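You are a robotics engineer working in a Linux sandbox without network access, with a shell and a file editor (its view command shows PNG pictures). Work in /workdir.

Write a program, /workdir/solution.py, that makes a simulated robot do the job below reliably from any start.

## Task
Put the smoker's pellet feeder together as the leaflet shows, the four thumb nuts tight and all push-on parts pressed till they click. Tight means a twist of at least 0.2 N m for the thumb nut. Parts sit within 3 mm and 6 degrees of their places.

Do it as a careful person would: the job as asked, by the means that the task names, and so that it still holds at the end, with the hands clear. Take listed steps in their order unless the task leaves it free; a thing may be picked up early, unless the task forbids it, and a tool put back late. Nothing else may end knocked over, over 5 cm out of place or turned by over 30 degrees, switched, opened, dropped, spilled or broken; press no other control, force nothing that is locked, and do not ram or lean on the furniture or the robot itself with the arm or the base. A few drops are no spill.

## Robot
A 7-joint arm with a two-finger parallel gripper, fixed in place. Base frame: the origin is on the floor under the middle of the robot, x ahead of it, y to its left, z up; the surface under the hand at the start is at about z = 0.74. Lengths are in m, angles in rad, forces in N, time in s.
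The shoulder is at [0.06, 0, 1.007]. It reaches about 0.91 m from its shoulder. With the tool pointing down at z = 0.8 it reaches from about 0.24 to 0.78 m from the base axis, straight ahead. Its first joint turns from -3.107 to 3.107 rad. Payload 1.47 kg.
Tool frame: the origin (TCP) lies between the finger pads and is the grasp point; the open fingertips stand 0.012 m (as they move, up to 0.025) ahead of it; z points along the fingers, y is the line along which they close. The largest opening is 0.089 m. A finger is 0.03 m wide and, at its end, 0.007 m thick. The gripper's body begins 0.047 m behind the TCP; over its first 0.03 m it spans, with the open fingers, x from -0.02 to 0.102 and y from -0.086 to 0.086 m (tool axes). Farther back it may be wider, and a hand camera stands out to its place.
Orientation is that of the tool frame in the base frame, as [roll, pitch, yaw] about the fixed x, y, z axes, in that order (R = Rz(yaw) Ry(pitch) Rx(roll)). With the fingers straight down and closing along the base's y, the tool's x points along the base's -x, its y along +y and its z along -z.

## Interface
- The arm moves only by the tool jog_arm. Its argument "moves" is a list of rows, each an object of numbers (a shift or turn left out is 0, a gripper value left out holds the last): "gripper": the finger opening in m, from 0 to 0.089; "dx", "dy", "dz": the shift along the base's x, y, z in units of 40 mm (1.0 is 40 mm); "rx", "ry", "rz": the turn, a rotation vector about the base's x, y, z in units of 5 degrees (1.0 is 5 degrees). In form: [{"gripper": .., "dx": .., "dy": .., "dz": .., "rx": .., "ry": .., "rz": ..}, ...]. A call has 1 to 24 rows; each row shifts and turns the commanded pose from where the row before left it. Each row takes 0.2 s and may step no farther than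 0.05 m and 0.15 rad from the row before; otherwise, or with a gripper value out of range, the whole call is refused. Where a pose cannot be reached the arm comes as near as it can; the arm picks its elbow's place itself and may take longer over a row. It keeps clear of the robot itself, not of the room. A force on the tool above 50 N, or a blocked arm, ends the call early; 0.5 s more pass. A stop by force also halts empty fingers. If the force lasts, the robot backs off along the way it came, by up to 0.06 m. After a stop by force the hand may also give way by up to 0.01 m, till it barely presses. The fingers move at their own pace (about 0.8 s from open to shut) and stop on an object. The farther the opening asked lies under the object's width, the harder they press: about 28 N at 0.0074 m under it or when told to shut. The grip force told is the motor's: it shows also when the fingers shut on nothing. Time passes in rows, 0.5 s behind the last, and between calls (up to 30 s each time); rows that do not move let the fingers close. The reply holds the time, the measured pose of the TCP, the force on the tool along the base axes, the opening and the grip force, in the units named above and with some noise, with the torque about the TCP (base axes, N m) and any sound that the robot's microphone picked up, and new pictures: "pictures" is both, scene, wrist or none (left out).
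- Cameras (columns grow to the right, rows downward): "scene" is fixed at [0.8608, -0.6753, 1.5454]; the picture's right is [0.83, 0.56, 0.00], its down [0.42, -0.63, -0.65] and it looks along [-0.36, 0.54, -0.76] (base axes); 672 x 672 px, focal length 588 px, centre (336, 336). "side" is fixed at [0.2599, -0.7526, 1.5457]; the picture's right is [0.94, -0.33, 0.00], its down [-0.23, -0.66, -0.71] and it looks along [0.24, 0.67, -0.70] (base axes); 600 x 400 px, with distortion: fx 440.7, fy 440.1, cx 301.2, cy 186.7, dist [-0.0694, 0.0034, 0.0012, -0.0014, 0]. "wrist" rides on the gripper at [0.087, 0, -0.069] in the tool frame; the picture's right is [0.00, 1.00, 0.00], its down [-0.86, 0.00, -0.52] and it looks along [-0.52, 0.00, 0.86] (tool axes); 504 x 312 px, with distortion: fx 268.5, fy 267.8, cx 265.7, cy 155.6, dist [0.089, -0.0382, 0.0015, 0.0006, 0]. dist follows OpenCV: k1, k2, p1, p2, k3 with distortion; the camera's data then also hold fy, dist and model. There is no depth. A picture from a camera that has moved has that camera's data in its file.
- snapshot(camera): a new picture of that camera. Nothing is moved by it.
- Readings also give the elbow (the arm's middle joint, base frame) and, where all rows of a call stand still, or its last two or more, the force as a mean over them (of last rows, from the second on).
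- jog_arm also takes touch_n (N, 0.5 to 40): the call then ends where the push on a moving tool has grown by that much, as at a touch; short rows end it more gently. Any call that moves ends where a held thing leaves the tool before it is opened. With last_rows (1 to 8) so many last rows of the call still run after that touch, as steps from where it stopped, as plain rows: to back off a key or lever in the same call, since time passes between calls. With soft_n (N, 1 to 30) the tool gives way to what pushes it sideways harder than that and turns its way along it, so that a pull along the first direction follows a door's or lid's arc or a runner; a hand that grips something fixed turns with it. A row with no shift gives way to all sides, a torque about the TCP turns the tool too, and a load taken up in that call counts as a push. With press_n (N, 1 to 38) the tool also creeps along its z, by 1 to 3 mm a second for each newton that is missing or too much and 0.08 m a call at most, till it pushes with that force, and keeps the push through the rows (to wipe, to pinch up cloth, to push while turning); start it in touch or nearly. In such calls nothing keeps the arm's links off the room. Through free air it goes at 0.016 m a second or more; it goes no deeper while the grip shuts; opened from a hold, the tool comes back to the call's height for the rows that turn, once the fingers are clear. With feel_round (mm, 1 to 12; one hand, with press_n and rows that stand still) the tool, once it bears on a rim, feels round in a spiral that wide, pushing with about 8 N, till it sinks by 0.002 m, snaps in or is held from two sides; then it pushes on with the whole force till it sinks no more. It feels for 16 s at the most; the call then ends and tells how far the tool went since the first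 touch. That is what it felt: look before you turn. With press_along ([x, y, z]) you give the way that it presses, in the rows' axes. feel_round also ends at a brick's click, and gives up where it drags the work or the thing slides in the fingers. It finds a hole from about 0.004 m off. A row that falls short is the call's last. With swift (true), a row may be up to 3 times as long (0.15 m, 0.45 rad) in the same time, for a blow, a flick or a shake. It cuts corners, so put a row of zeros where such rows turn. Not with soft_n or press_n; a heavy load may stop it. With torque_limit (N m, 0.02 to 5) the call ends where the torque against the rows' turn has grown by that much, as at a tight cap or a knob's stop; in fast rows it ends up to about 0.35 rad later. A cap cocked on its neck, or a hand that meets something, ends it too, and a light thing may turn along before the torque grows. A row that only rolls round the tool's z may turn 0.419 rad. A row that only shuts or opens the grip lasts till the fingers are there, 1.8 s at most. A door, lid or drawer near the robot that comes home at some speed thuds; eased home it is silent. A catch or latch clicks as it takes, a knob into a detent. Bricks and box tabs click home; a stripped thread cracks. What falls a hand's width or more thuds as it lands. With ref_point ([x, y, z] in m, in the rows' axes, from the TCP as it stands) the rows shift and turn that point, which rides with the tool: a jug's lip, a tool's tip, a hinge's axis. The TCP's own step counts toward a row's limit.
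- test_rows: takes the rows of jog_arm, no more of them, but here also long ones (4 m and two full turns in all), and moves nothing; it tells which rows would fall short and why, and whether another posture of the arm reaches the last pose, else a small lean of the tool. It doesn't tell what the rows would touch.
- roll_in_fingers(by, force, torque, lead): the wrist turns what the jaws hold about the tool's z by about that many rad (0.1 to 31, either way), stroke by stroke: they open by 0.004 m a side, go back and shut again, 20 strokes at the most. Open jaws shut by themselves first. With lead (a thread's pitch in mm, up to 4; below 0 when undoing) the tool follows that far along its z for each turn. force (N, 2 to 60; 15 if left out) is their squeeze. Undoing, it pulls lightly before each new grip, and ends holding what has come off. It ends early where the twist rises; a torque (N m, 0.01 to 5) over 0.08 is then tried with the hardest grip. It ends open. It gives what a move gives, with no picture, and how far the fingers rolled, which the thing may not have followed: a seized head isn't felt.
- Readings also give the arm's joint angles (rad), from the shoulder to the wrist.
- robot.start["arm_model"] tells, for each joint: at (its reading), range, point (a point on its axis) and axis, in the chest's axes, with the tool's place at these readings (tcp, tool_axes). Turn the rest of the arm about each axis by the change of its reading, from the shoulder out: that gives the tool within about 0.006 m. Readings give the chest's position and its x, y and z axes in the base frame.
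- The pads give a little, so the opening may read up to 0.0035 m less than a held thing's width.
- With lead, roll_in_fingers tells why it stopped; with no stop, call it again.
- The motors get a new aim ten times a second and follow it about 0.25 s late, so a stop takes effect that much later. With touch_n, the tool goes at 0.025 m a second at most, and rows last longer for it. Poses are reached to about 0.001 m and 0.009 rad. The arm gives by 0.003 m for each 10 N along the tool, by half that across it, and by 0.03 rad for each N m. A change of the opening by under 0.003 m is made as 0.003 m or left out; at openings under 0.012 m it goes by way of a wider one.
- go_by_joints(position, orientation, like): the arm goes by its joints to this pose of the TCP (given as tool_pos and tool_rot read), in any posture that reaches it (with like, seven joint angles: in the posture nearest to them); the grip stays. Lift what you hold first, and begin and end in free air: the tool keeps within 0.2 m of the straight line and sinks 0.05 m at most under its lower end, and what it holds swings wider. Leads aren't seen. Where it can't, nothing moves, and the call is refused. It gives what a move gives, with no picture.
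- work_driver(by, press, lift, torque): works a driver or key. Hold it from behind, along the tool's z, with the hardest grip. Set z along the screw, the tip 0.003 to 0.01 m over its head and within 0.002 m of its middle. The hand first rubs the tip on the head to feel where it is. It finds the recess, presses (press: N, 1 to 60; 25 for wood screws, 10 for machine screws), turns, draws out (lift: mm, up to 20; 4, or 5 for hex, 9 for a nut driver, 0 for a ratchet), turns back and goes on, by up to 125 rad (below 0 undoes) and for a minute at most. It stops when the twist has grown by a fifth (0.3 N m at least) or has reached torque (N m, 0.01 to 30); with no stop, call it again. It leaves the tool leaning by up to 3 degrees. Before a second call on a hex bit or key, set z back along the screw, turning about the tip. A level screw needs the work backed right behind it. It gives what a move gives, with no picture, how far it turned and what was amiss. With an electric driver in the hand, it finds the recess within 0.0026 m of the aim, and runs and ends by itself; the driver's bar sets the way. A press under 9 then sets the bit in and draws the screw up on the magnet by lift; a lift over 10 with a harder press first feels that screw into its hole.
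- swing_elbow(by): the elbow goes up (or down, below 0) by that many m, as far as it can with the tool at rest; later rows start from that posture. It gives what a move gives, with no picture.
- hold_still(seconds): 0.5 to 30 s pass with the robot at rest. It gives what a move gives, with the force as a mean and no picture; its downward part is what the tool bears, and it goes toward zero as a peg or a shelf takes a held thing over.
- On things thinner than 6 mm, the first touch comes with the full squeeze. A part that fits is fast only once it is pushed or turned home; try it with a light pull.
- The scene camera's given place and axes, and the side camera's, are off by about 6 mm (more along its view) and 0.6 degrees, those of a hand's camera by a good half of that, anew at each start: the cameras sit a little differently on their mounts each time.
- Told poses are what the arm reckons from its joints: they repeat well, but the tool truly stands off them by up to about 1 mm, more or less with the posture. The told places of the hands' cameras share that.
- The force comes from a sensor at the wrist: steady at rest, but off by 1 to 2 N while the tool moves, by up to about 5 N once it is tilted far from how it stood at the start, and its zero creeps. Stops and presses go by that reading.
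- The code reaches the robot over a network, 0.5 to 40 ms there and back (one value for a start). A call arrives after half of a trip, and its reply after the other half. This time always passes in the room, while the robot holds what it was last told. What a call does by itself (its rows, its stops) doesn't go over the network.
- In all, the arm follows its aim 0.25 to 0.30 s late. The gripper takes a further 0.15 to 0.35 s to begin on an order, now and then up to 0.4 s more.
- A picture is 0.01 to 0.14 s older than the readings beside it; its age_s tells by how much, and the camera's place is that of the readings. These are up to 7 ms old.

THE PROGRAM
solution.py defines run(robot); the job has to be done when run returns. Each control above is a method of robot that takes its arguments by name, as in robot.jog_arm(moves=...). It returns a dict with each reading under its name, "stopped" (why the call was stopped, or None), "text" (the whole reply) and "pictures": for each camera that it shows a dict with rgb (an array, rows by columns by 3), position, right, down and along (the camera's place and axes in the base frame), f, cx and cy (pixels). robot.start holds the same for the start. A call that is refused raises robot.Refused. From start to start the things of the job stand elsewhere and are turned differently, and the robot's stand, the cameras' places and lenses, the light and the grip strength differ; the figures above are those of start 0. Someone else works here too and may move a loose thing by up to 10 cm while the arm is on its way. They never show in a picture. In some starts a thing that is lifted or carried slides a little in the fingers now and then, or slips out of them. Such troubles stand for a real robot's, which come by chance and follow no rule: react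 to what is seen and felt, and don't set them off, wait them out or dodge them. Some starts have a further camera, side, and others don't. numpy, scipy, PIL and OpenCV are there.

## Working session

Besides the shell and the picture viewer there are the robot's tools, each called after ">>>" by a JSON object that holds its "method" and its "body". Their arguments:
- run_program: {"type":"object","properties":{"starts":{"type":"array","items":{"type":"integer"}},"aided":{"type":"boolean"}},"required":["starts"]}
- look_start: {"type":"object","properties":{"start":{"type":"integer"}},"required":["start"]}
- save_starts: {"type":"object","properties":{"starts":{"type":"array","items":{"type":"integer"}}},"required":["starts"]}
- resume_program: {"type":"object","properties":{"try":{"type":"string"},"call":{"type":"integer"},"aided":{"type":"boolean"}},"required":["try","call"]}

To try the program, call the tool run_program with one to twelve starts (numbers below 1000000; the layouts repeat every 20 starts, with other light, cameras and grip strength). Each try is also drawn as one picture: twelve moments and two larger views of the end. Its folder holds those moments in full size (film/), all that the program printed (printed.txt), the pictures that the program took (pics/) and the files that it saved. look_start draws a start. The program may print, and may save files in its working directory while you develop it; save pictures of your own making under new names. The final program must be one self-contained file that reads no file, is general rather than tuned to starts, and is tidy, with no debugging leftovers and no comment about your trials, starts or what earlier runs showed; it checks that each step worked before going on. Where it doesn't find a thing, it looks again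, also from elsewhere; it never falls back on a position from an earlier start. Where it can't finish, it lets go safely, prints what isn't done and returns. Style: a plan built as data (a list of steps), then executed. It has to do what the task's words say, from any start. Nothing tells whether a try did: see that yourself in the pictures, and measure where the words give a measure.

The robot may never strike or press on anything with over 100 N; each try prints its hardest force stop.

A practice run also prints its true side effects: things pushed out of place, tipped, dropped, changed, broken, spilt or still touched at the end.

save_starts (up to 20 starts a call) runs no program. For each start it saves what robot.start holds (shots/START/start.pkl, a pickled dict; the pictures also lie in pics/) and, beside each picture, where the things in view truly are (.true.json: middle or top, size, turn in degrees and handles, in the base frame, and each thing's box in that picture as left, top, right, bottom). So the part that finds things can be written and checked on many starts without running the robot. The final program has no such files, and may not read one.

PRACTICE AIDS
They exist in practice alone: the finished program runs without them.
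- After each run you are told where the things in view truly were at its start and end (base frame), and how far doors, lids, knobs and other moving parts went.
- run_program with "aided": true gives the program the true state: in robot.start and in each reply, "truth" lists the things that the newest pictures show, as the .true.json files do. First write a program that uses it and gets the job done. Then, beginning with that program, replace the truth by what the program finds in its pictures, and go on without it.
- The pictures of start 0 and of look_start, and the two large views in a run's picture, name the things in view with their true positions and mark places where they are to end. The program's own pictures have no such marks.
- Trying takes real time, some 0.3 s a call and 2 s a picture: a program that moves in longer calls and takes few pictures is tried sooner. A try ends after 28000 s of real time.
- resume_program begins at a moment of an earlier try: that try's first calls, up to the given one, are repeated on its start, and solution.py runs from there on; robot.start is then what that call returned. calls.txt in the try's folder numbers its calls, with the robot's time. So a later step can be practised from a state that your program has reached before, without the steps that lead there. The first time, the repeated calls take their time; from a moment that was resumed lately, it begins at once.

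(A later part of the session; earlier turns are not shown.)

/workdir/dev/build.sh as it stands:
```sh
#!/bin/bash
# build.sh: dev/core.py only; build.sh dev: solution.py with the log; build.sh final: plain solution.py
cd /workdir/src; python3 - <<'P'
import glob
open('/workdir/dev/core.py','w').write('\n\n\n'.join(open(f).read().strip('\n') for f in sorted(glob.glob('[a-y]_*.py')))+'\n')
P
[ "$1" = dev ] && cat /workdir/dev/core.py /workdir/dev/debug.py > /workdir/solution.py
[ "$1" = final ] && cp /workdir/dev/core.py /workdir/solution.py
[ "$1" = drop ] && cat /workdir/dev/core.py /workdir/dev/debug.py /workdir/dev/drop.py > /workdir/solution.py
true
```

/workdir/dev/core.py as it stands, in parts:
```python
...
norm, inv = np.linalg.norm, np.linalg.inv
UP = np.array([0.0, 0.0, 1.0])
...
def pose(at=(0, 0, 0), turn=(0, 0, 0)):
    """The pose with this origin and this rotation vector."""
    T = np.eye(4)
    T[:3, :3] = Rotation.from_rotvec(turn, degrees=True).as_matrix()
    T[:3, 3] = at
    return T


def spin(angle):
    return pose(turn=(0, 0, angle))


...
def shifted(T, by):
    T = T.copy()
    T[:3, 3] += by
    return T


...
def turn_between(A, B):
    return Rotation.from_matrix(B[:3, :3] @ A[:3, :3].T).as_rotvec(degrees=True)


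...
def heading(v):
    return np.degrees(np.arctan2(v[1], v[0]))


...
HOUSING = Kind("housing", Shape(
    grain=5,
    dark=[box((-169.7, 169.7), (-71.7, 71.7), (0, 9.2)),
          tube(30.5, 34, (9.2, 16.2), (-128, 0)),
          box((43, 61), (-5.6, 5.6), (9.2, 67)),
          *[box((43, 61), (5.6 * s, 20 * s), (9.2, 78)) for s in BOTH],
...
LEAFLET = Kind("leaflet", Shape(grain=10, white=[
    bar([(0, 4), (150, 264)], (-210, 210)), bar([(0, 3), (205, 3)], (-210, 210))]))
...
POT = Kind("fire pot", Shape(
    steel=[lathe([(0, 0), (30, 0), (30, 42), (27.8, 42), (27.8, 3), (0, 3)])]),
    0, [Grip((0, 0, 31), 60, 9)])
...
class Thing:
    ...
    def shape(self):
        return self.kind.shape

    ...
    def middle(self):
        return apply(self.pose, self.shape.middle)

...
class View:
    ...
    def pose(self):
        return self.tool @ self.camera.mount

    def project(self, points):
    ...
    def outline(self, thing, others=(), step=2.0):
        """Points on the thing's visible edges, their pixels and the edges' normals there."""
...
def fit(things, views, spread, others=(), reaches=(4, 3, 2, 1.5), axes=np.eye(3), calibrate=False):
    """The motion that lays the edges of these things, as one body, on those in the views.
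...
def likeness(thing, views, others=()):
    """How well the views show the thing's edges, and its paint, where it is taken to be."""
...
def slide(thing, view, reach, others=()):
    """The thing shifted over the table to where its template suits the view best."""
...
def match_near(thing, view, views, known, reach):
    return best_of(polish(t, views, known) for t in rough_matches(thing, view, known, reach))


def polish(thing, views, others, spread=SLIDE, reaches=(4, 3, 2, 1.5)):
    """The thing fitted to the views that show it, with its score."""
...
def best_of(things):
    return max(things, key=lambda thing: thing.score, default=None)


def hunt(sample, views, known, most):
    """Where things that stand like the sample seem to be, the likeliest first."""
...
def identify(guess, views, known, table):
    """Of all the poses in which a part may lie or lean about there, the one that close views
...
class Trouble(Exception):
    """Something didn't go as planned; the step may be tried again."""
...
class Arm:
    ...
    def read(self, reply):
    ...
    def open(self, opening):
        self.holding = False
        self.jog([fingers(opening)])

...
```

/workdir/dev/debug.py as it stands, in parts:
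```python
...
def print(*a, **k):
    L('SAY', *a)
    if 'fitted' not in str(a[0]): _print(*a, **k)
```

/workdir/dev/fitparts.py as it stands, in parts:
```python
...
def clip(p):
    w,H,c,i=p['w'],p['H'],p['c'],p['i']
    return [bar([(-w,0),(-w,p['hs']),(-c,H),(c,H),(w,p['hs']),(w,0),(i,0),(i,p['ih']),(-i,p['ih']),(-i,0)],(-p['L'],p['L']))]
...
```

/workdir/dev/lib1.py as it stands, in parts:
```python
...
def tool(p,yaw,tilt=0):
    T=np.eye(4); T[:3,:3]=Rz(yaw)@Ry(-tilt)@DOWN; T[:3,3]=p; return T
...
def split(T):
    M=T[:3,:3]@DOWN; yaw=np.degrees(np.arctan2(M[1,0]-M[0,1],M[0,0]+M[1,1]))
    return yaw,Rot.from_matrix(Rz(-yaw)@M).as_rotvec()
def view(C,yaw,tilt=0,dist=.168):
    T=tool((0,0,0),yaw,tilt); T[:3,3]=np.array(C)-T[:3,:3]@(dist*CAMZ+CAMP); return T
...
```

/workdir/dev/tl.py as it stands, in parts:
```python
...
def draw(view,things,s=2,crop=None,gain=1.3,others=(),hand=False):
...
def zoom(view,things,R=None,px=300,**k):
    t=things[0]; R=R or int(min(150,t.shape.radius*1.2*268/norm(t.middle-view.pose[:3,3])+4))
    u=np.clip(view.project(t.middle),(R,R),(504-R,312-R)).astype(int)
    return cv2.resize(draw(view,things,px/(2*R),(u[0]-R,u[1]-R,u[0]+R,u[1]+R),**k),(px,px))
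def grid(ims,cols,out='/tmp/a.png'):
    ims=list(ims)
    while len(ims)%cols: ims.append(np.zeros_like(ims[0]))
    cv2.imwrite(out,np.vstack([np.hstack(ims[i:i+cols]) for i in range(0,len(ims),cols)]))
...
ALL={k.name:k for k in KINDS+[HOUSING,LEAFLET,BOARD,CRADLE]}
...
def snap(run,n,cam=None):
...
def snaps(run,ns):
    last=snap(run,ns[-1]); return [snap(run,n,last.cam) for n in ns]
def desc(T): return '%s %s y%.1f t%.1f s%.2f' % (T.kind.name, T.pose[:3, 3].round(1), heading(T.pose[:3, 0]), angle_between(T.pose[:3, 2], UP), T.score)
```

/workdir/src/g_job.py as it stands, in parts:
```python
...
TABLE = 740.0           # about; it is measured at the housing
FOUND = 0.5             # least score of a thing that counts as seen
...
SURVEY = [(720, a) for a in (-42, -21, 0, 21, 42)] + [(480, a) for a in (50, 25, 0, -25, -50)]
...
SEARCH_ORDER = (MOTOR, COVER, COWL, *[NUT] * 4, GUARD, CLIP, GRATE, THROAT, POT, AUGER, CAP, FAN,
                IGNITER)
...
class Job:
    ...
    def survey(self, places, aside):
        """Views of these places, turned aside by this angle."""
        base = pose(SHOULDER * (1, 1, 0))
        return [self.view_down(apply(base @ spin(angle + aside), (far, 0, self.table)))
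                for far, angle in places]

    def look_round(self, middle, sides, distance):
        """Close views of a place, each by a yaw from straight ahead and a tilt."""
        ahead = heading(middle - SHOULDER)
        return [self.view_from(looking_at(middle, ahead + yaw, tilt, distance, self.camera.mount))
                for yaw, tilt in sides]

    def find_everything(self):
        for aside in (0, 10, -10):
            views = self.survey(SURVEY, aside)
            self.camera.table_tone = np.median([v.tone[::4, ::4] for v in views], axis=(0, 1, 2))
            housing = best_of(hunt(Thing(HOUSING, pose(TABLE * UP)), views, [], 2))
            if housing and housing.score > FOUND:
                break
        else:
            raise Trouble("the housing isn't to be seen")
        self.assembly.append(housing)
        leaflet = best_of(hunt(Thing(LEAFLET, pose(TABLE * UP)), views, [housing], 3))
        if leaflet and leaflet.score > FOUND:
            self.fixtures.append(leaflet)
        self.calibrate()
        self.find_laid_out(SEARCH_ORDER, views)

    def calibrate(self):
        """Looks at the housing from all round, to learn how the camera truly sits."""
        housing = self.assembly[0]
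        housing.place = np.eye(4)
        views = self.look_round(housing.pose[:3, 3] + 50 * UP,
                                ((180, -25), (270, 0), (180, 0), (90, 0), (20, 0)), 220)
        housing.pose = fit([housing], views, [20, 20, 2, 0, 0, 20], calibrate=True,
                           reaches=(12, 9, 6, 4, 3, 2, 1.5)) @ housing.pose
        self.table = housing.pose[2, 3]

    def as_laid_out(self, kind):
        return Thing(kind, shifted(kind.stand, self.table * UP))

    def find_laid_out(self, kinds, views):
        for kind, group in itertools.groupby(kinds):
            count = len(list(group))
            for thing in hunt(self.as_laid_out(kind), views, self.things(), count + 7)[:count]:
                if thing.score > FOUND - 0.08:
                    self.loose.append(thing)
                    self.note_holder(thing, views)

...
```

```bash
cd /workdir && cat > dev/t30.py <<'E'
from tl import *
R='028_start64'
ims=[]
for ns,c in (((21,22,23,24),(465,217)),((25,26,27,28),(463,216)),((32,33,34,48),(344,205)),((45,46,47,49),(344,205))):
    for n in ns:
        s=snap(R,n); t=Thing(POT,pose((*c,739)))
        if n==28: t=s.held
        Rr=int(min(150,t.shape.radius*1.7*268/norm(t.middle-s.view.pose[:3,3])+4)); u=np.clip(s.view.project(t.middle),(Rr,Rr),(504-Rr,312-Rr)).astype(int)
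        im=cv2.resize(s.view.rgb[u[1]-Rr:u[1]+Rr,u[0]-Rr:u[0]+Rr,::-1].astype(np.uint8),(280,280),interpolation=cv2.INTER_CUBIC); cv2.putText(im,str(n),(4,14),0,0.5,(255,255,0),1); ims.append(im)
grid(ims,4)
E
dev/r t30.py
```

```text
(no output)
```

View /tmp/a.png

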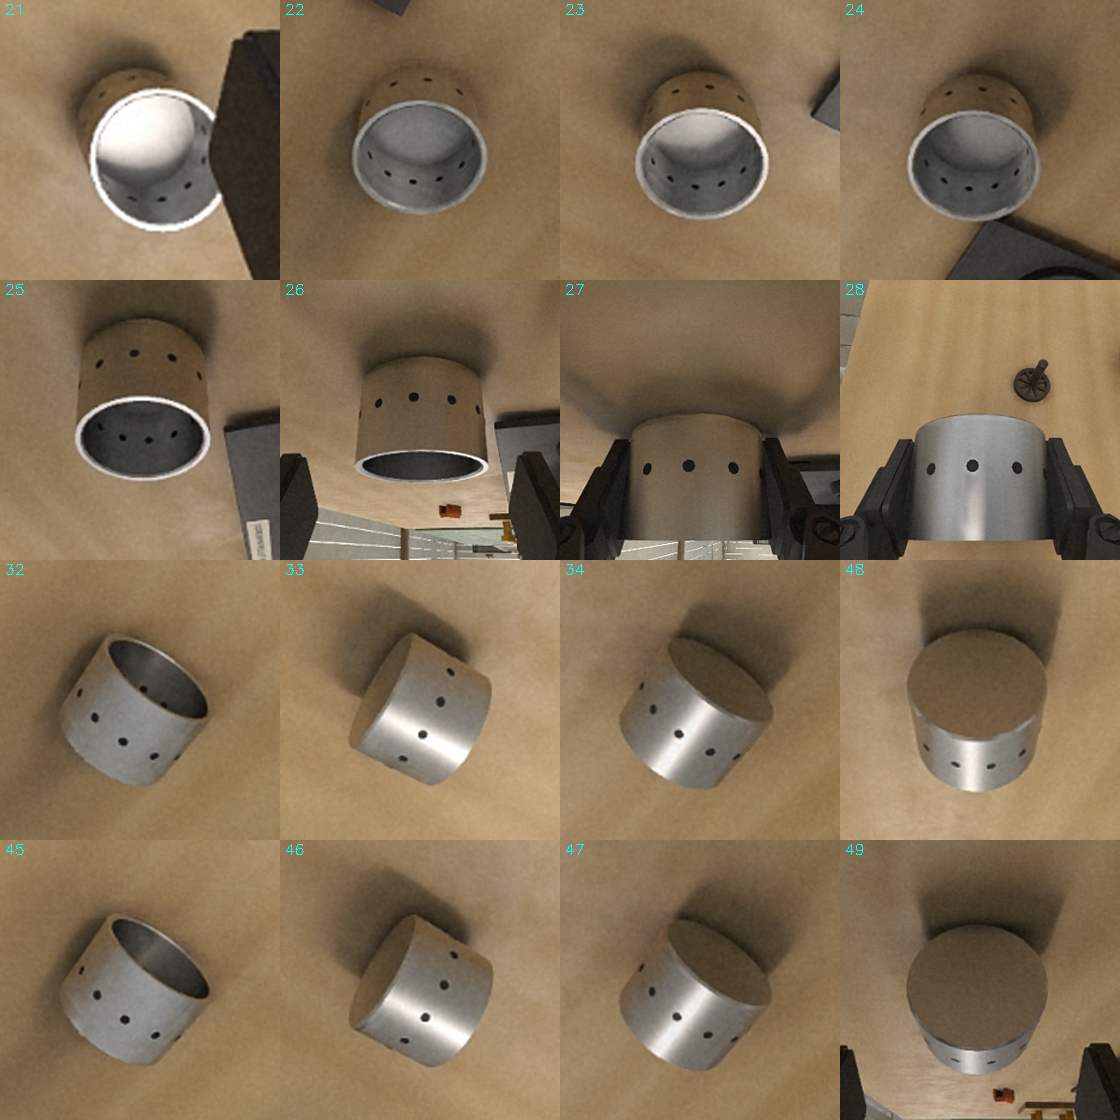

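```bash
cd /workdir && cat > dev/t31.py <<'E'
from tl import *
R='028_start64'
ims=[]
def rep(t,V,known):
    t=polish(t,V,known); e,p=likeness(t,V,known); n=sum(len(v.outline(t,known)[0]) for v in V)
    print(desc(t),'edge %.2f paint %.2f n %d'%(e,p,n)); return t
S=snaps(R,(22,23,24)); V=[s.view for s in S]; known=S[0].things
for T in (pose((465,217,739)),pose((465,217,781),(180,0,0))):
    t=rep(Thing(POT,T),V,known); ims+=[zoom(v,[t],px=280) for v in V[:2]]
for ns in ((32,33,34),(45,46,47)):
  S=snaps(R,ns); V=[s.view for s in S]; known=S[0].things
  for T in (pose((345,185,769),(0,0,2))@pose(turn=(90,0,0))@pose(turn=(180,0,0)),pose((344,227,769),(0,0,2))@pose(turn=(90,0,0))):
    t=rep(Thing(POT,T),V,known); print(t.middle,t.pose[:3,2]); ims+=[zoom(v,[t],px=280) for v in V[:2]]
grid(ims,4)
E
dev/r t31.py; ls dev/*.py | tr '\n' ' '; grep -l IDENT runs/*/log.txt | tr '\n' ' '
```

```text
fire pot [465.9 216.9 739. ] y-3.0 t0.0 s0.61 edge 0.56 paint 0.70 n 921
fire pot [465.8 216.8 781. ] y-3.4 t180.0 s0.63 edge 0.58 paint 0.71 n 514
fire pot [341.6 185.  769. ] y2.4 t90.0 s0.53 edge 0.50 paint 0.61 n 646
[340.88 201.7  768.97] [-0.04  1.   -0.  ]
fire pot [345.  226.5 769. ] y-0.1 t90.0 s0.48 edge 0.42 paint 0.62 n 577
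[345.01 209.84 769.03] [-0. -1.  0.]
fire pot [341.7 184.8 769. ] y2.4 t90.0 s0.52 edge 0.48 paint 0.60 n 646
[341.02 201.45 768.97] [-0.04  1.   -0.  ]
fire pot [344.5 226.5 769. ] y1.6 t90.0 s0.47 edge 0.41 paint 0.62 n 577
[344.95 209.81 769.03] [ 0.03 -1.    0.  ]
dev/bundle.py dev/cam.py dev/core.py dev/debug.py dev/drop.py dev/fitbase.py dev/fitparts.py dev/g.py dev/geo.py dev/leaf.py dev/lib0.py dev/lib1.py dev/mkresume.py dev/mont.py dev/paints.py dev/solution_020.py dev/t1.py dev/t10.py dev/t11.py dev/t12.py dev/t13.py dev/t14.py dev/t15.py dev/t16.py dev/t17.py dev/t18.py dev/t19.py dev/t2.py dev/t20.py dev/t21.py dev/t22.py dev/t23.py dev/t24.py dev/t25.py dev/t26.py dev/t27.py dev/t3.py dev/t30.py dev/t31.py dev/t4.py dev/t5.py dev/t6.py dev/t7.py dev/t8.py dev/t9.py dev/t9b.py dev/tl.py dev/v.py dev/v2.py runs/022_start40/log.txt runs/022_start41/log.txt runs/022_start42/log.txt runs/022_start43/log.txt runs/022_start44/log.txt runs/022_start45/log.txt runs/022_start46/log.txt runs/022_start47/log.txt runs/022_start48/log.txt runs/022_start49/log.txt runs/022_start50/log.txt runs/022_start51/log.txt runs/023_start45/log.txt runs/024_start48/log.txt runs/025_start43/log.txt runs/026_start43/log.txt runs/027_start50/log.txt runs/028_start61/log.txt runs/028_start63/log.txt runs/028_start64/log.txt runs/028_start66/log.txt runs/028_start67/log.txt 
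```

View /tmp/a.png

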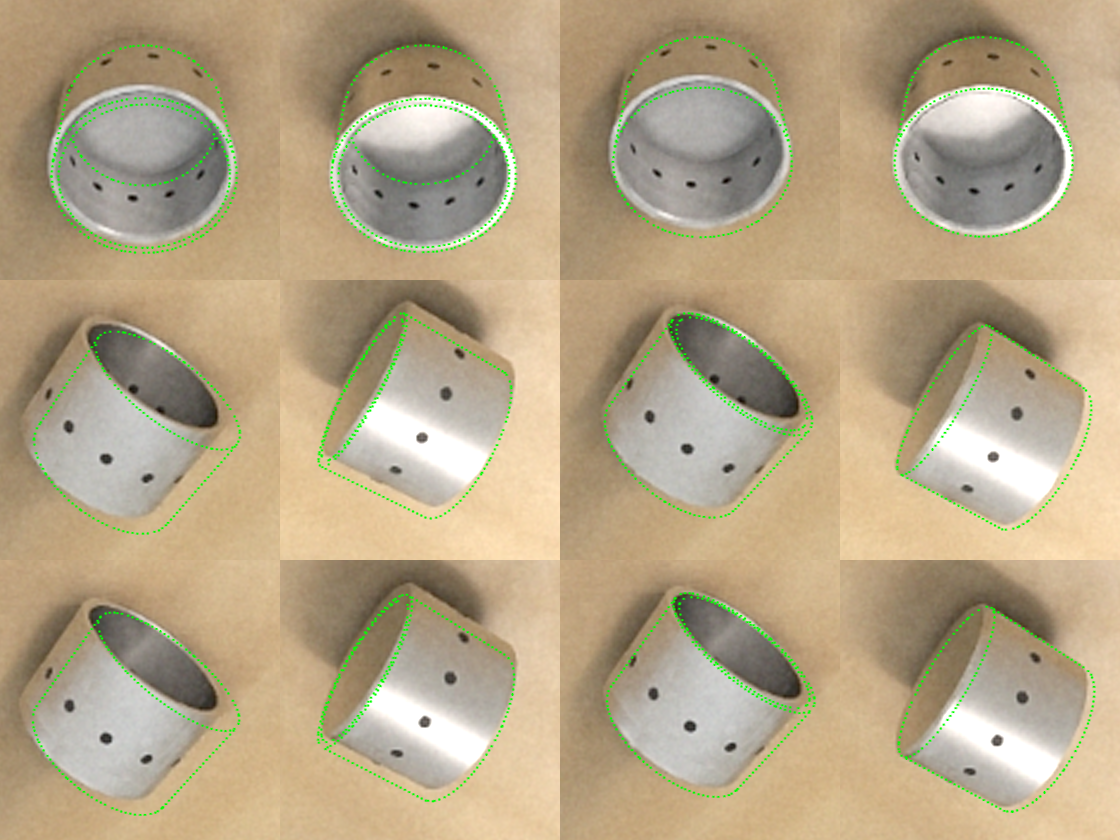

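```bash
cd /workdir && grep -H "found housing" runs/028_*/log.txt runs/022_*/log.txt runs/020_*/log.txt | sed 's/runs.//; s/.log.txt//' ; cat > dev/t32.py <<'E'
from tl import *
R='028_start64'
S=snaps(R,(11,12,13,14,15,16)); h=S[-1].assembly[0]
ims=[draw(s.view,[h],1.25) for s in S]
for s in S: print(likeness(h,[s.view]))
print(snap(R,11).assembly[0].pose[:3,3], heading(snap(R,11).assembly[0].pose[:3,0]))
d=inv(snap(R,11).cam.mount)@S[-1].cam.mount; print(d[:3,3],turn_between(np.eye(4),d))
grid(ims,2)
E
dev/r t32.py
```

```text
028_start60:found housing [569.9  -0.1 740.1] y-89.8 t0.0 s0.74
028_start61:found housing [570.1   0.6 740.1] y-89.8 t0.0 s0.78
028_start62:found housing [570.2  -0.2 739.2] y-89.8 t0.0 s0.77
028_start63:found housing [570.2   1.1 740.1] y-90.2 t0.0 s0.72
028_start64:found housing [572.3   2.2 739. ] y-89.8 t0.0 s0.73
028_start65:found housing [569.9  -0.5 739.5] y-90.0 t0.0 s0.79
028_start66:found housing [569.7  -0.2 740.9] y-90.3 t0.0 s0.76
028_start67:found housing [570.   -0.2 739.9] y-89.8 t0.0 s0.76
028_start68:found housing [570.3  -0.4 739.4] y-89.7 t0.0 s0.81
028_start69:found housing [569.8  -0.3 739.9] y-90.1 t0.0 s0.80
028_start70:found housing [570.3  -0.1 738.7] y-89.6 t0.0 s0.69
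028_start71:found housing [569.9  -1.  739.4] y-89.6 t0.0 s0.77
022_start40:found housing [570.3  -0.3 740.3] y-90.0 t0.0 s0.77
022_start41:found housing [570.3  -0.1 739.7] y-89.8 t0.0 s0.74
022_start42:found housing [570.   -0.  739.2] y-90.0 t0.0 s0.66
022_start43:found housing [570.   -0.5 740.5] y-90.0 t0.0 s0.79
022_start44:found housing [569.7  -0.2 740.1] y-90.0 t0.0 s0.79
022_start45:found housing [570.8   0.5 739.8] y-90.5 t0.0 s0.76
022_start46:found housing [569.4  -0.3 739.9] y-90.1 t0.0 s0.74
022_start47:found housing [569.6  -1.  738.9] y-90.2 t0.0 s0.77
022_start48:found housing [569.7  -0.2 739.9] y-89.9 t0.0 s0.78
022_start49:found housing [570.1   0.4 740.5] y-89.7 t0.0 s0.80
022_start50:found housing [569.9   0.  740.4] y-90.2 t0.0 s0.63
022_start51:found housing [570.   -0.2 740.6] y-90.1 t0.0 s0.75
020_start12:found housing [570.   -0.1 740.1] y-90.0 t0.0 s0.81
020_start13:found housing [569.7  -0.2 740. ] y-89.9 t0.0 s0.77
020_start14:found housing [569.8  -0.2 740.4] y-89.9 t0.0 s0.70
020_start15:found housing [570.    0.  739.5] y-90.0 t0.0 s0.81
020_start16:found housing [570.1   0.1 739.7] y-90.0 t0.0 s0.60
020_start17:found housing [570.    0.6 740.7] y-90.2 t0.0 s0.76
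020_start18:found housing [569.7  -0.3 739.7] y-89.9 t0.0 s0.67
020_start19:found housing [569.5   0.5 739.6] y-90.0 t0.0 s0.79
020_start24:found housing [569.8   0.6 740.6] y-90.0 t0.0 s0.73
020_start26:found housing [570.   -0.2 740.4] y-89.9 t0.0 s0.62
020_start27:found housing [569.3   0.2 739.4] y-89.6 t0.0 s0.80
020_start28:found housing [570.   -0.1 739.9] y-90.1 t0.0 s0.76
[0.8  0.82]
[0.36 0.77]
[0.81 0.82]
[0.59 0.77]
[0.26 0.77]
[0.79 0.81]
[575.47   4.24 740.  ] -89.66708739092378
[ 0.07  1.73 -2.25] [-0.3   0.36  0.2 ]
```

View /tmp/a.png

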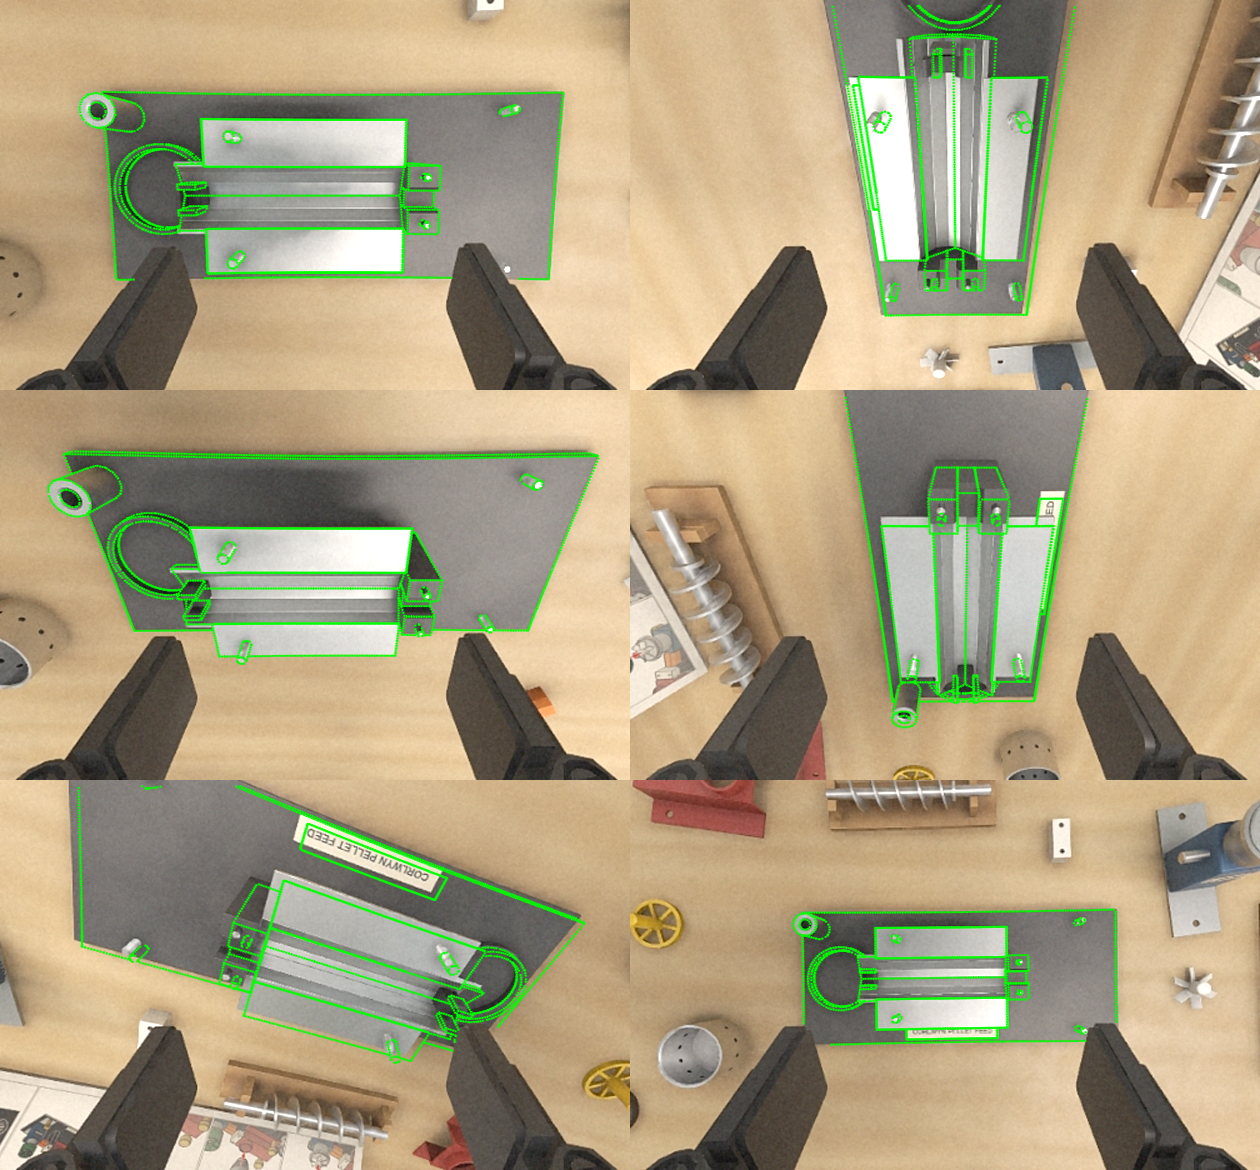

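```bash
cd /workdir && cat > dev/t33.py <<'E'
from tl import *
import sys,os,copy
def calib_old(h,V):
    h.pose=fit([h],V,[20,20,2,0,0,20],calibrate=True,reaches=(12,9,6,4,3,2,1.5))@h.pose
def calib_new(h,V):
    cam=V[0].camera
    seen=[slide(h,v,40).middle[:2] for v in V]
    terms=np.vstack([np.c_[np.eye(2),-v.tool[:2,:2]] for v in V])
    place,off=np.linalg.lstsq(terms,np.concatenate(seen),rcond=None)[0].reshape(2,2)
    h.pose=shifted(h.pose,np.r_[place-h.middle[:2],0]); cam.mount=shifted(cam.mount,np.r_[off,0])
    calib_old(h,V)
runs=sorted(os.path.basename(d) for p in sys.argv[1].split(',') for d in glob.glob('/workdir/runs/%s_start*'%p))
k=float(sys.argv[2]); rng=np.random.default_rng(1)
for R in runs:
    out=R
    dm=pose(rng.normal(0,3.5,3)*k,rng.normal(0,0.35,3)*k)
    for f in (calib_old,calib_new)[int(k>0):]:
        s0=snap(R,11); V=[snap(R,n,s0.cam).view for n in range(11,16)]; h=s0.assembly[0]
        if k:
            s0.cam.mount=s0.cam.mount@dm
            v=snap(R,8,s0.cam).view; h=match_near(h,v,[v],[],30)
        m0=s0.cam.mount.copy(); p0=h.pose[:3,3]-(570,0,740)
        t0=time.time(); f(h,V); 
        out+='  | %s %s %s'%(p0.round(0) if f is calib_new else '',(h.pose[:3,3]-(570,0,740)).round(1),np.array([likeness(h,[v])[0] for v in V]).round(2))
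    print(out,'%.0fs'%(time.time()-t0),flush=True)
E
(T=570 dev/r t33.py 028 0 > /tmp/c1.txt 2>&1 &) ; T=570 dev/r t33.py 022 0 > /tmp/c2.txt 2>&1; sleep 5; cat /tmp/c1.txt /tmp/c2.txt
```

```text
028_start60  |  [-0.1 -0.1  0.1] [0.78 0.78 0.78 0.72 0.77]  | [ 1. -0.  0.] [-0.1 -0.1  0.1] [0.78 0.78 0.78 0.72 0.77] 3s
028_start61  |  [0.1 0.6 0.1] [0.79 0.76 0.78 0.7  0.75]  | [-1.  3.  0.] [0.1 0.6 0.1] [0.79 0.75 0.78 0.7  0.75] 3s
028_start62  |  [ 0.2 -0.2 -0.8] [0.76 0.77 0.77 0.75 0.75]  | [ 2. -2.  0.] [ 0.2 -0.2 -0.8] [0.76 0.78 0.77 0.75 0.76] 3s
028_start63  |  [0.2 1.1 0.1] [0.77 0.79 0.75 0.75 0.81]  | [ 2. -3.  0.] [0.2 1.1 0.1] [0.77 0.79 0.75 0.75 0.81] 3s
028_start64  |  [ 2.3  2.2 -1. ] [0.8  0.36 0.81 0.59 0.26]  | [5. 4. 0.] [-0.1 -0.2 -0.4] [0.81 0.8  0.8  0.77 0.81] 3s
028_start65  |  [-0.1 -0.5 -0.5] [0.8  0.81 0.78 0.78 0.81]  | [ 1. -0.  0.] [-0.1 -0.5 -0.5] [0.8  0.81 0.78 0.78 0.81] 3s
028_start66  |  [-0.3 -0.2  0.9] [0.77 0.78 0.76 0.75 0.79]  | [-3. -4.  0.] [-0.3 -0.2  0.9] [0.77 0.78 0.76 0.75 0.78] 3s
028_start67  |  [ 0.  -0.2 -0.1] [0.79 0.81 0.78 0.79 0.81]  | [1. 4. 0.] [ 0.  -0.2 -0.1] [0.79 0.81 0.78 0.79 0.81] 3s
028_start68  |  [ 0.3 -0.4 -0.6] [0.79 0.79 0.76 0.76 0.8 ]  | [ 0. -2.  0.] [ 0.3 -0.4 -0.6] [0.79 0.79 0.75 0.76 0.8 ] 3s
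028_start69  |  [-0.2 -0.3 -0.1] [0.78 0.8  0.78 0.76 0.8 ]  | [ 2. -2.  0.] [-0.2 -0.3 -0.1] [0.78 0.8  0.78 0.76 0.8 ] 3s
028_start70  |  [ 0.3 -0.1 -1.3] [0.78 0.77 0.79 0.75 0.78]  | [-2.  4.  0.] [ 0.3 -0.1 -1.3] [0.77 0.77 0.78 0.75 0.78] 3s
028_start71  |  [-0.1 -1.  -0.6] [0.8  0.81 0.79 0.75 0.78]  | [-1.  1.  0.] [-0.1 -1.  -0.6] [0.8  0.81 0.79 0.75 0.78] 3s
022_start40  |  [ 0.3 -0.3  0.3] [0.78 0.78 0.77 0.72 0.76]  | [ 1. -1.  0.] [ 0.3 -0.3  0.3] [0.78 0.78 0.77 0.72 0.76] 3s
022_start41  |  [ 0.3 -0.1 -0.3] [0.81 0.81 0.79 0.8  0.8 ]  | [ 3. -0.  0.] [ 0.3 -0.1 -0.3] [0.81 0.81 0.79 0.79 0.8 ] 3s
022_start42  |  [ 0.  -0.  -0.8] [0.78 0.78 0.78 0.73 0.77]  | [3. 0. 0.] [ 0.  -0.  -0.8] [0.77 0.78 0.78 0.73 0.77] 3s
022_start43  |  [-0.  -0.5  0.5] [0.8  0.82 0.78 0.76 0.81]  | [1. 0. 0.] [-0.  -0.5  0.5] [0.8  0.81 0.78 0.75 0.81] 3s
022_start44  |  [-0.3 -0.2  0.1] [0.81 0.82 0.78 0.75 0.78]  | [-4. -3.  0.] [-0.3 -0.2  0.1] [0.81 0.82 0.78 0.75 0.78] 3s
022_start45  |  [ 0.8  0.5 -0.2] [0.8  0.82 0.81 0.77 0.81]  | [5. 2. 0.] [ 0.7  0.4 -0.2] [0.8  0.82 0.81 0.77 0.81] 3s
022_start46  |  [-0.6 -0.3 -0.1] [0.81 0.81 0.79 0.77 0.78]  | [-5.  3.  0.] [-0.6 -0.3 -0.1] [0.8  0.81 0.79 0.77 0.78] 3s
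022_start47  |  [-0.4 -1.  -1.1] [0.8  0.8  0.78 0.74 0.77]  | [-1. -3.  0.] [-0.4 -1.  -1.1] [0.8  0.8  0.78 0.74 0.77] 3s
022_start48  |  [-0.3 -0.2 -0.1] [0.81 0.8  0.8  0.77 0.81]  | [-1. -2.  0.] [-0.3 -0.2 -0.1] [0.81 0.8  0.8  0.77 0.81] 3s
022_start49  |  [0.1 0.4 0.5] [0.8  0.81 0.8  0.78 0.79]  | [-1. -2.  0.] [0.1 0.4 0.5] [0.8  0.81 0.8  0.78 0.79] 3s
022_start50  |  [-0.1  0.   0.4] [0.83 0.81 0.79 0.77 0.8 ]  | [-3.  2.  0.] [-0.1  0.   0.4] [0.82 0.81 0.79 0.77 0.79] 3s
022_start51  |  [ 0.  -0.2  0.6] [0.77 0.79 0.78 0.72 0.77]  | [3. 0. 0.] [ 0.  -0.2  0.6] [0.77 0.79 0.78 0.72 0.77] 3s
```

```bash
cd /workdir && (T=570 dev/r t33.py 028,020 1.5 > /tmp/c1.txt 2>&1 &) ; T=570 dev/r t33.py 022,020 1 > /tmp/c2.txt 2>&1; sleep 8; cat /tmp/c1.txt /tmp/c2.txt
```

```text
020_start12  | [-8. -2.  0.] [-0.  -0.1  0.1] [0.8  0.8  0.8  0.77 0.78] 3s
020_start13  | [-2.  4.  0.] [-0.3 -0.2  0. ] [0.79 0.81 0.76 0.76 0.78] 3s
020_start14  | [-4.  3.  0.] [-0.2 -0.2  0.4] [0.79 0.79 0.79 0.76 0.76] 3s
020_start15  | [-2. -1.  0.] [ 0.   0.  -0.5] [0.79 0.78 0.79 0.74 0.77] 3s
020_start16  | [13. 20.  0.] [ 0.1  0.1 -0.3] [0.81 0.79 0.8  0.77 0.78] 3s
020_start17  | [ 10. -12.   0.] [-0.   0.6  0.7] [0.79 0.82 0.78 0.78 0.8 ] 3s
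020_start18  | [8. 5. 0.] [-0.3 -0.3 -0.3] [0.78 0.81 0.79 0.77 0.81] 3s
020_start19  | [7. 0. 0.] [-0.5  0.5 -0.5] [0.78 0.81 0.77 0.77 0.81] 3s
020_start24  | [-6. -4.  0.] [-0.2  0.6  0.6] [0.79 0.79 0.76 0.75 0.75] 3s
020_start26  | [11.  4.  0.] [-0.1 -0.3  0.4] [0.81 0.8  0.81 0.78 0.79] 3s
020_start27  | [-8.  2.  0.] [-0.7  0.2 -0.6] [0.8  0.81 0.78 0.76 0.8 ] 3s
020_start28  | [-4.  2.  0.] [ 0.  -0.1 -0.1] [0.79 0.79 0.77 0.74 0.75] 3s
028_start60  | [-0.  5.  0.] [-0.1 -0.1  0.1] [0.78 0.78 0.78 0.72 0.77] 3s
028_start61  | [1. 8. 0.] [0.1 0.6 0.1] [0.79 0.75 0.78 0.69 0.75] 3s
028_start62  | [-2. -8.  0.] [ 0.2 -0.2 -0.8] [0.75 0.78 0.77 0.75 0.75] 3s
028_start63  | [ -0. -10.   0.] [0.2 1.1 0.1] [0.76 0.79 0.75 0.75 0.8 ] 3s
028_start64  | [7. 7. 0.] [-0.1 -0.2 -0.4] [0.8  0.8  0.81 0.77 0.81] 3s
028_start65  | [-3.  3.  0.] [-0.1 -0.5 -0.5] [0.8  0.81 0.77 0.78 0.81] 3s
028_start66  | [ -1. -13.   0.] [-0.3 -0.2  0.9] [0.76 0.78 0.76 0.75 0.77] 3s
028_start67  | [3. 7. 0.] [ 0.  -0.2 -0.1] [0.79 0.81 0.78 0.79 0.81] 3s
028_start68  | [ 11. -15.   0.] [ 0.3 -0.4 -0.6] [0.79 0.8  0.75 0.76 0.8 ] 3s
028_start69  | [-2.  7.  0.] [-0.2 -0.3 -0.1] [0.77 0.8  0.77 0.76 0.79] 3s
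028_start70  | [-5.  8.  0.] [ 0.3 -0.1 -1.3] [0.77 0.77 0.78 0.75 0.78] 3s
028_start71  | [10.  2.  0.] [-0.1 -1.  -0.6] [0.8  0.82 0.79 0.75 0.78] 3s
020_start12  | [-5. -1.  0.] [-0.  -0.1  0.1] [0.8  0.8  0.8  0.77 0.79] 3s
020_start13  | [-1.  4.  0.] [-0.3 -0.2  0. ] [0.79 0.81 0.76 0.76 0.78] 3s
020_start14  | [-5.  2.  0.] [-0.2 -0.2  0.4] [0.8  0.79 0.79 0.76 0.76] 3s
020_start15  | [-2. -1.  0.] [ 0.   0.  -0.4] [0.79 0.78 0.79 0.74 0.77] 3s
020_start16  | [10. 15.  0.] [ 0.1  0.1 -0.3] [0.8  0.79 0.8  0.77 0.78] 3s
020_start17  | [ 6. -8.  0.] [-0.   0.6  0.7] [0.79 0.82 0.78 0.78 0.8 ] 3s
020_start18  | [5. 6. 0.] [-0.3 -0.3 -0.3] [0.78 0.82 0.79 0.78 0.81] 3s
020_start19  | [5. 0. 0.] [-0.5  0.5 -0.4] [0.78 0.81 0.77 0.77 0.81] 3s
020_start24  | [-3. -2.  0.] [-0.2  0.6  0.6] [0.79 0.79 0.76 0.75 0.75] 3s
020_start26  | [9. 4. 0.] [-0.1 -0.3  0.4] [0.81 0.81 0.81 0.78 0.79] 3s
020_start27  | [-6.  2.  0.] [-0.7  0.2 -0.7] [0.8  0.81 0.78 0.77 0.8 ] 3s
020_start28  | [-3.  3.  0.] [ 0.  -0.1 -0.1] [0.8  0.79 0.77 0.74 0.75] 3s
022_start40  | [0. 3. 0.] [ 0.3 -0.3  0.3] [0.78 0.78 0.77 0.72 0.76] 3s
022_start41  | [6. 2. 0.] [ 0.3 -0.1 -0.3] [0.81 0.81 0.79 0.8  0.8 ] 3s
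022_start42  | [ 1. -4.  0.] [ 0.  -0.  -0.8] [0.77 0.78 0.78 0.73 0.77] 3s
022_start43  | [ 0. -5.  0.] [-0.  -0.5  0.5] [0.8  0.81 0.78 0.75 0.81] 3s
022_start44  | [-3. -0.  0.] [-0.3 -0.2  0.1] [0.81 0.82 0.78 0.76 0.77] 3s
022_start45  | [2. 5. 0.] [ 0.7  0.4 -0.2] [0.8  0.82 0.81 0.77 0.81] 3s
022_start46  | [-4. -2.  0.] [-0.6 -0.3 -0.1] [0.8  0.81 0.79 0.77 0.77] 3s
022_start47  | [ 1. -0.  0.] [-0.4 -1.  -1.1] [0.8  0.8  0.78 0.74 0.77] 3s
022_start48  | [  6. -11.   0.] [-0.3 -0.2 -0.1] [0.81 0.8  0.79 0.77 0.8 ] 3s
022_start49  | [-3.  3.  0.] [0.1 0.4 0.5] [0.8  0.81 0.79 0.78 0.79] 3s
022_start50  | [-3.  6.  0.] [-0.1  0.   0.4] [0.81 0.81 0.79 0.77 0.79] 3s
022_start51  | [10.  1.  0.] [ 0.  -0.2  0.6] [0.78 0.8  0.78 0.72 0.77] 3s
```

```bash
cd /workdir && python3 - <<'E'
p='src/g_job.py'; s=open(p).read()
old=s[s.index('    def find_everything(self):'):s.index('    def as_laid_out(self, kind):')]
new='''    def find_everything(self):
        for aside in (0, 10, -10):
            views = self.survey(SURVEY, aside)
            self.camera.table_tone = np.median([v.tone[::4, ::4] for v in views], axis=(0, 1, 2))
            housing = best_of(hunt(Thing(HOUSING, pose(TABLE * UP)), views, [], 2))
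            if housing and housing.score > FOUND:
                leaflet = best_of(hunt(Thing(LEAFLET, pose(TABLE * UP)), views, [housing], 3))
                self.assembly, housing.place = [housing], np.eye(4)
                self.fixtures = [leaflet] if leaflet and leaflet.score > FOUND else []
                if self.calibrate(housing):
                    return self.find_laid_out(SEARCH_ORDER, views)
        raise Trouble("the housing isn't to be seen clearly")

    def calibrate(self, housing):
        """Looks at the housing from all round, to learn how the camera truly sits; tells
        whether all these views then agree."""
        camera, told = self.camera, self.camera.mount
        views = self.look_round(housing.pose[:3, 3] + 50 * UP,
                                ((180, -25), (270, 0), (180, 0), (90, 0), (20, 0)), 220)
        # Each view has the housing off its place by as much as the camera is off its own.
        seen = np.concatenate([slide(housing, view, 40).middle[:2] for view in views])
        terms = np.vstack([np.c_[np.eye(2), -view.tool[:2, :2]] for view in views])
        place, off = np.linalg.lstsq(terms, seen, rcond=None)[0].reshape(2, 2)
        housing.pose = shifted(housing.pose, np.r_[place - housing.middle[:2], 0])
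        camera.mount = shifted(told, np.r_[off, 0])
        housing.pose = fit([housing], views, [20, 20, 2, 0, 0, 20], calibrate=True,
                           reaches=(12, 9, 6, 4, 3, 2, 1.5)) @ housing.pose
        if min(likeness(housing, [view])[0] for view in views) < FOUND:
            camera.mount = told
            return False
        self.table = housing.pose[2, 3]
        return True

'''
s=s.replace(old,new); open(p,'w').write(s)
E
dev/build.sh; cat dev/t12.py | head -40; cat > dev/t31.py <<'E'
from tl import *
R='028_start64'
s0=snap(R,11); cam=s0.cam; h=s0.assembly[0]
job=Job.__new__(Job); job.camera=cam; job.look_round=lambda *a:[snap(R,n,cam).view for n in range(11,16)]
print(job.calibrate(h),desc(h)); tab=job.table
def rep(t,V,known):
    t=polish(t,V,known); e,p=likeness(t,V,known); n=sum(len(v.outline(t,known)[0]) for v in V)
    print(desc(t),'edge %.2f paint %.2f n %d'%(e,p,n)); return t
S=[snap(R,n,cam) for n in (22,23,24)]; V=[s.view for s in S]; known=S[0].things
for T in (pose((465,217,tab)),pose((465,217,tab+42),(180,0,0))):
    t=rep(Thing(POT,T),V,known)
print('ID',desc(identify(t,V,known,tab)))
for ns in ((32,33,34),(45,46,47)):
  S=[snap(R,n,cam) for n in ns]; V=[s.view for s in S]; known=S[0].things
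  for T in (pose((345,185,tab+30),(0,0,2))@pose(turn=(90,0,0))@pose(turn=(180,0,0)),pose((344,227,tab+30),(0,0,2))@pose(turn=(90,0,0))):
    t=rep(Thing(POT,T),V,known)
  t=identify(t,V,known,tab); print('ID',desc(t),t.pose[:3,2])
E
dev/r t31.py
```

```text
from tl import *
import sys
def fakejob(s):
    j=Job.__new__(Job); j.assembly,j.fixtures,j.loose,j.table,j.part=s.assembly,s.fixtures,s.loose,s.table,s.part; return j
if __name__=='__main__':
    import re
    s=snap('020_start26',60); j=fakejob(s); print(desc(j.part))
    step=[p for p in PLAN if p.kind is CAP][0]
    t0=time.time(); print(j.plan(step,j.things()),time.time()-t0)
    part=j.part
    for other in sorted(j.loose,key=lambda t:norm(t.middle-part.middle))[:3]:
        t0=time.time(); g=j.plan(step,j.things(but=other)); print(desc(other),g and (g.cost,g.to_seat),time.time()-t0)
        if g:
            j.loose=[part]+[t for t in j.loose if t is not other]; j.part=other
            t0=time.time(); g=j.plan(Step(other.kind),j.things()); print('  aside',g and (g.cost,g.goal[:3,3],heading(g.goal[:3,0])),time.time()-t0); break
True housing [569.9  -0.2 739.6] y-90.1 t0.0 s0.73
fire pot [465.4 214.3 739.6] y0.5 t0.0 s0.76 edge 0.77 paint 0.74 n 935
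fire pot [465.3 214.3 781.6] y0.3 t180.0 s0.78 edge 0.81 paint 0.74 n 521
ID fire pot [465.4 214.3 739.6] y1.5 t0.0 s0.75
fire pot [345.3 183.7 769.6] y2.0 t90.0 s0.70 edge 0.75 paint 0.62 n 647
fire pot [343.9 225.6 769.6] y2.0 t90.0 s0.71 edge 0.76 paint 0.63 n 578
ID fire pot [345.3 183.6 769.4] y2.0 t90.0 s0.71 [-0.04  1.   -0.  ]
fire pot [345.4 183.6 769.6] y2.2 t90.0 s0.71 edge 0.77 paint 0.61 n 648
fire pot [343.7 225.7 769.6] y2.4 t90.0 s0.70 edge 0.76 paint 0.61 n 576
ID fire pot [345.4 183.5 769.4] y2.4 t90.0 s0.71 [-0.04  1.   -0.  ]
```

```bash
cd /workdir && cat > dev/t34.py <<'E'
from tl import *
import core,re,sys,os
cases=[]
for f in sorted(glob.glob('/workdir/runs/02[2-8]_start*/log.txt')):
    R=f.split('/')[-2]; looks=[]
    for l in open(f):
        m=re.match(r'  look (\d+)',l)
        if m: looks.append(int(m.group(1)))
        m=re.match(r' IDENT (.*?) \[(.*?)\] y(\S+) t(\S+) s\S+ => (.*?) \[(.*?)\] y(\S+) t(\S+) s(\S+)',l)
        if m: cases.append((R,looks[-3:],m.group(1),np.array(m.group(2).split(),float),float(m.group(3)),float(m.group(4)),float(m.group(9))))
cases=[c for c in cases if c[6]>0.5 or c[0]=='028_start64']
c64=[c for c in cases if c[0]=='028_start64']; cases=[c for c in cases if c[0]!='028_start64']+c64[:3]
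k=int(sys.argv[1]); print(len(cases))
os.makedirs('/tmp/id',exist_ok=True)
keep=[]
omax=max
def spy(it,key=None,**kw):
    it=list(it)
    if key is not None and getattr(key,'__name__','')=='merit': keep[:]=it
    return omax(it,key=key,**kw)
core.max=lambda *a,**kw: spy(a[0],**kw) if len(a)==1 else omax(*a,**kw)
for i,(R,ns,name,p,y,t,sc) in enumerate(cases):
    if i%2!=k or os.path.exists('/tmp/id/%03d.pkl'%i): continue
    cam=None
    if R=='028_start64':
        s0=snap(R,11); cam=s0.cam; job=Job.__new__(Job); job.camera=cam; job.look_round=lambda *a:[snap(R,n,cam).view for n in range(11,16)]; job.calibrate(s0.assembly[0])
    S=[snap(R,n,cam) for n in ns]; V=[s.view for s in S]; known=S[0].things; kind=ALL[name]
    # the guess's middle is what the three views look at
    A=np.zeros((3,3)); b=np.zeros(3)
    for v in V:
        d=v.pose[:3,2]; P=np.eye(3)-np.outer(d,d); A+=P; b+=P@v.pose[:3,3]
    mid=np.linalg.solve(A,b)
    g=Thing(kind,pose(p)@spin(y)@pose(turn=(t,0,0)))
    g2=Thing(kind,pose(p)@spin(y)@pose(turn=(-t,0,0)))
    g3=Thing(kind,pose(p)@spin(y)@pose(turn=(0,t,0)))
    g=min((g,g2,g3),key=lambda g:norm(g.middle-mid))
    r=identify(g,V,known,S[0].table)
    pickle.dump(dict(R=R,ns=ns,name=name,cam=vars(S[0].cam),cands=[(c.pose,c.score) for c in keep],res=r.pose),open('/tmp/id/%03d.pkl'%i,'wb'))
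    print(i,R,ns,desc(r),'was %.2f'%sc,flush=True)
E
(T=3000 dev/r t34.py 0 > /tmp/c1.txt 2>&1 &) ; T=3000 dev/r t34.py 1 > /tmp/c2.txt 2>&1; sleep 20; head -3 /tmp/c1.txt; ls /tmp/id | wc -l
```

```text
Still running in the background as job /tmp/bash_jobs.1000/c8e6bc5dfd4e (pid 9364).
```

```bash
head -1 /tmp/c1.txt; ls /tmp/id | wc -l
```

```text
230
145
```

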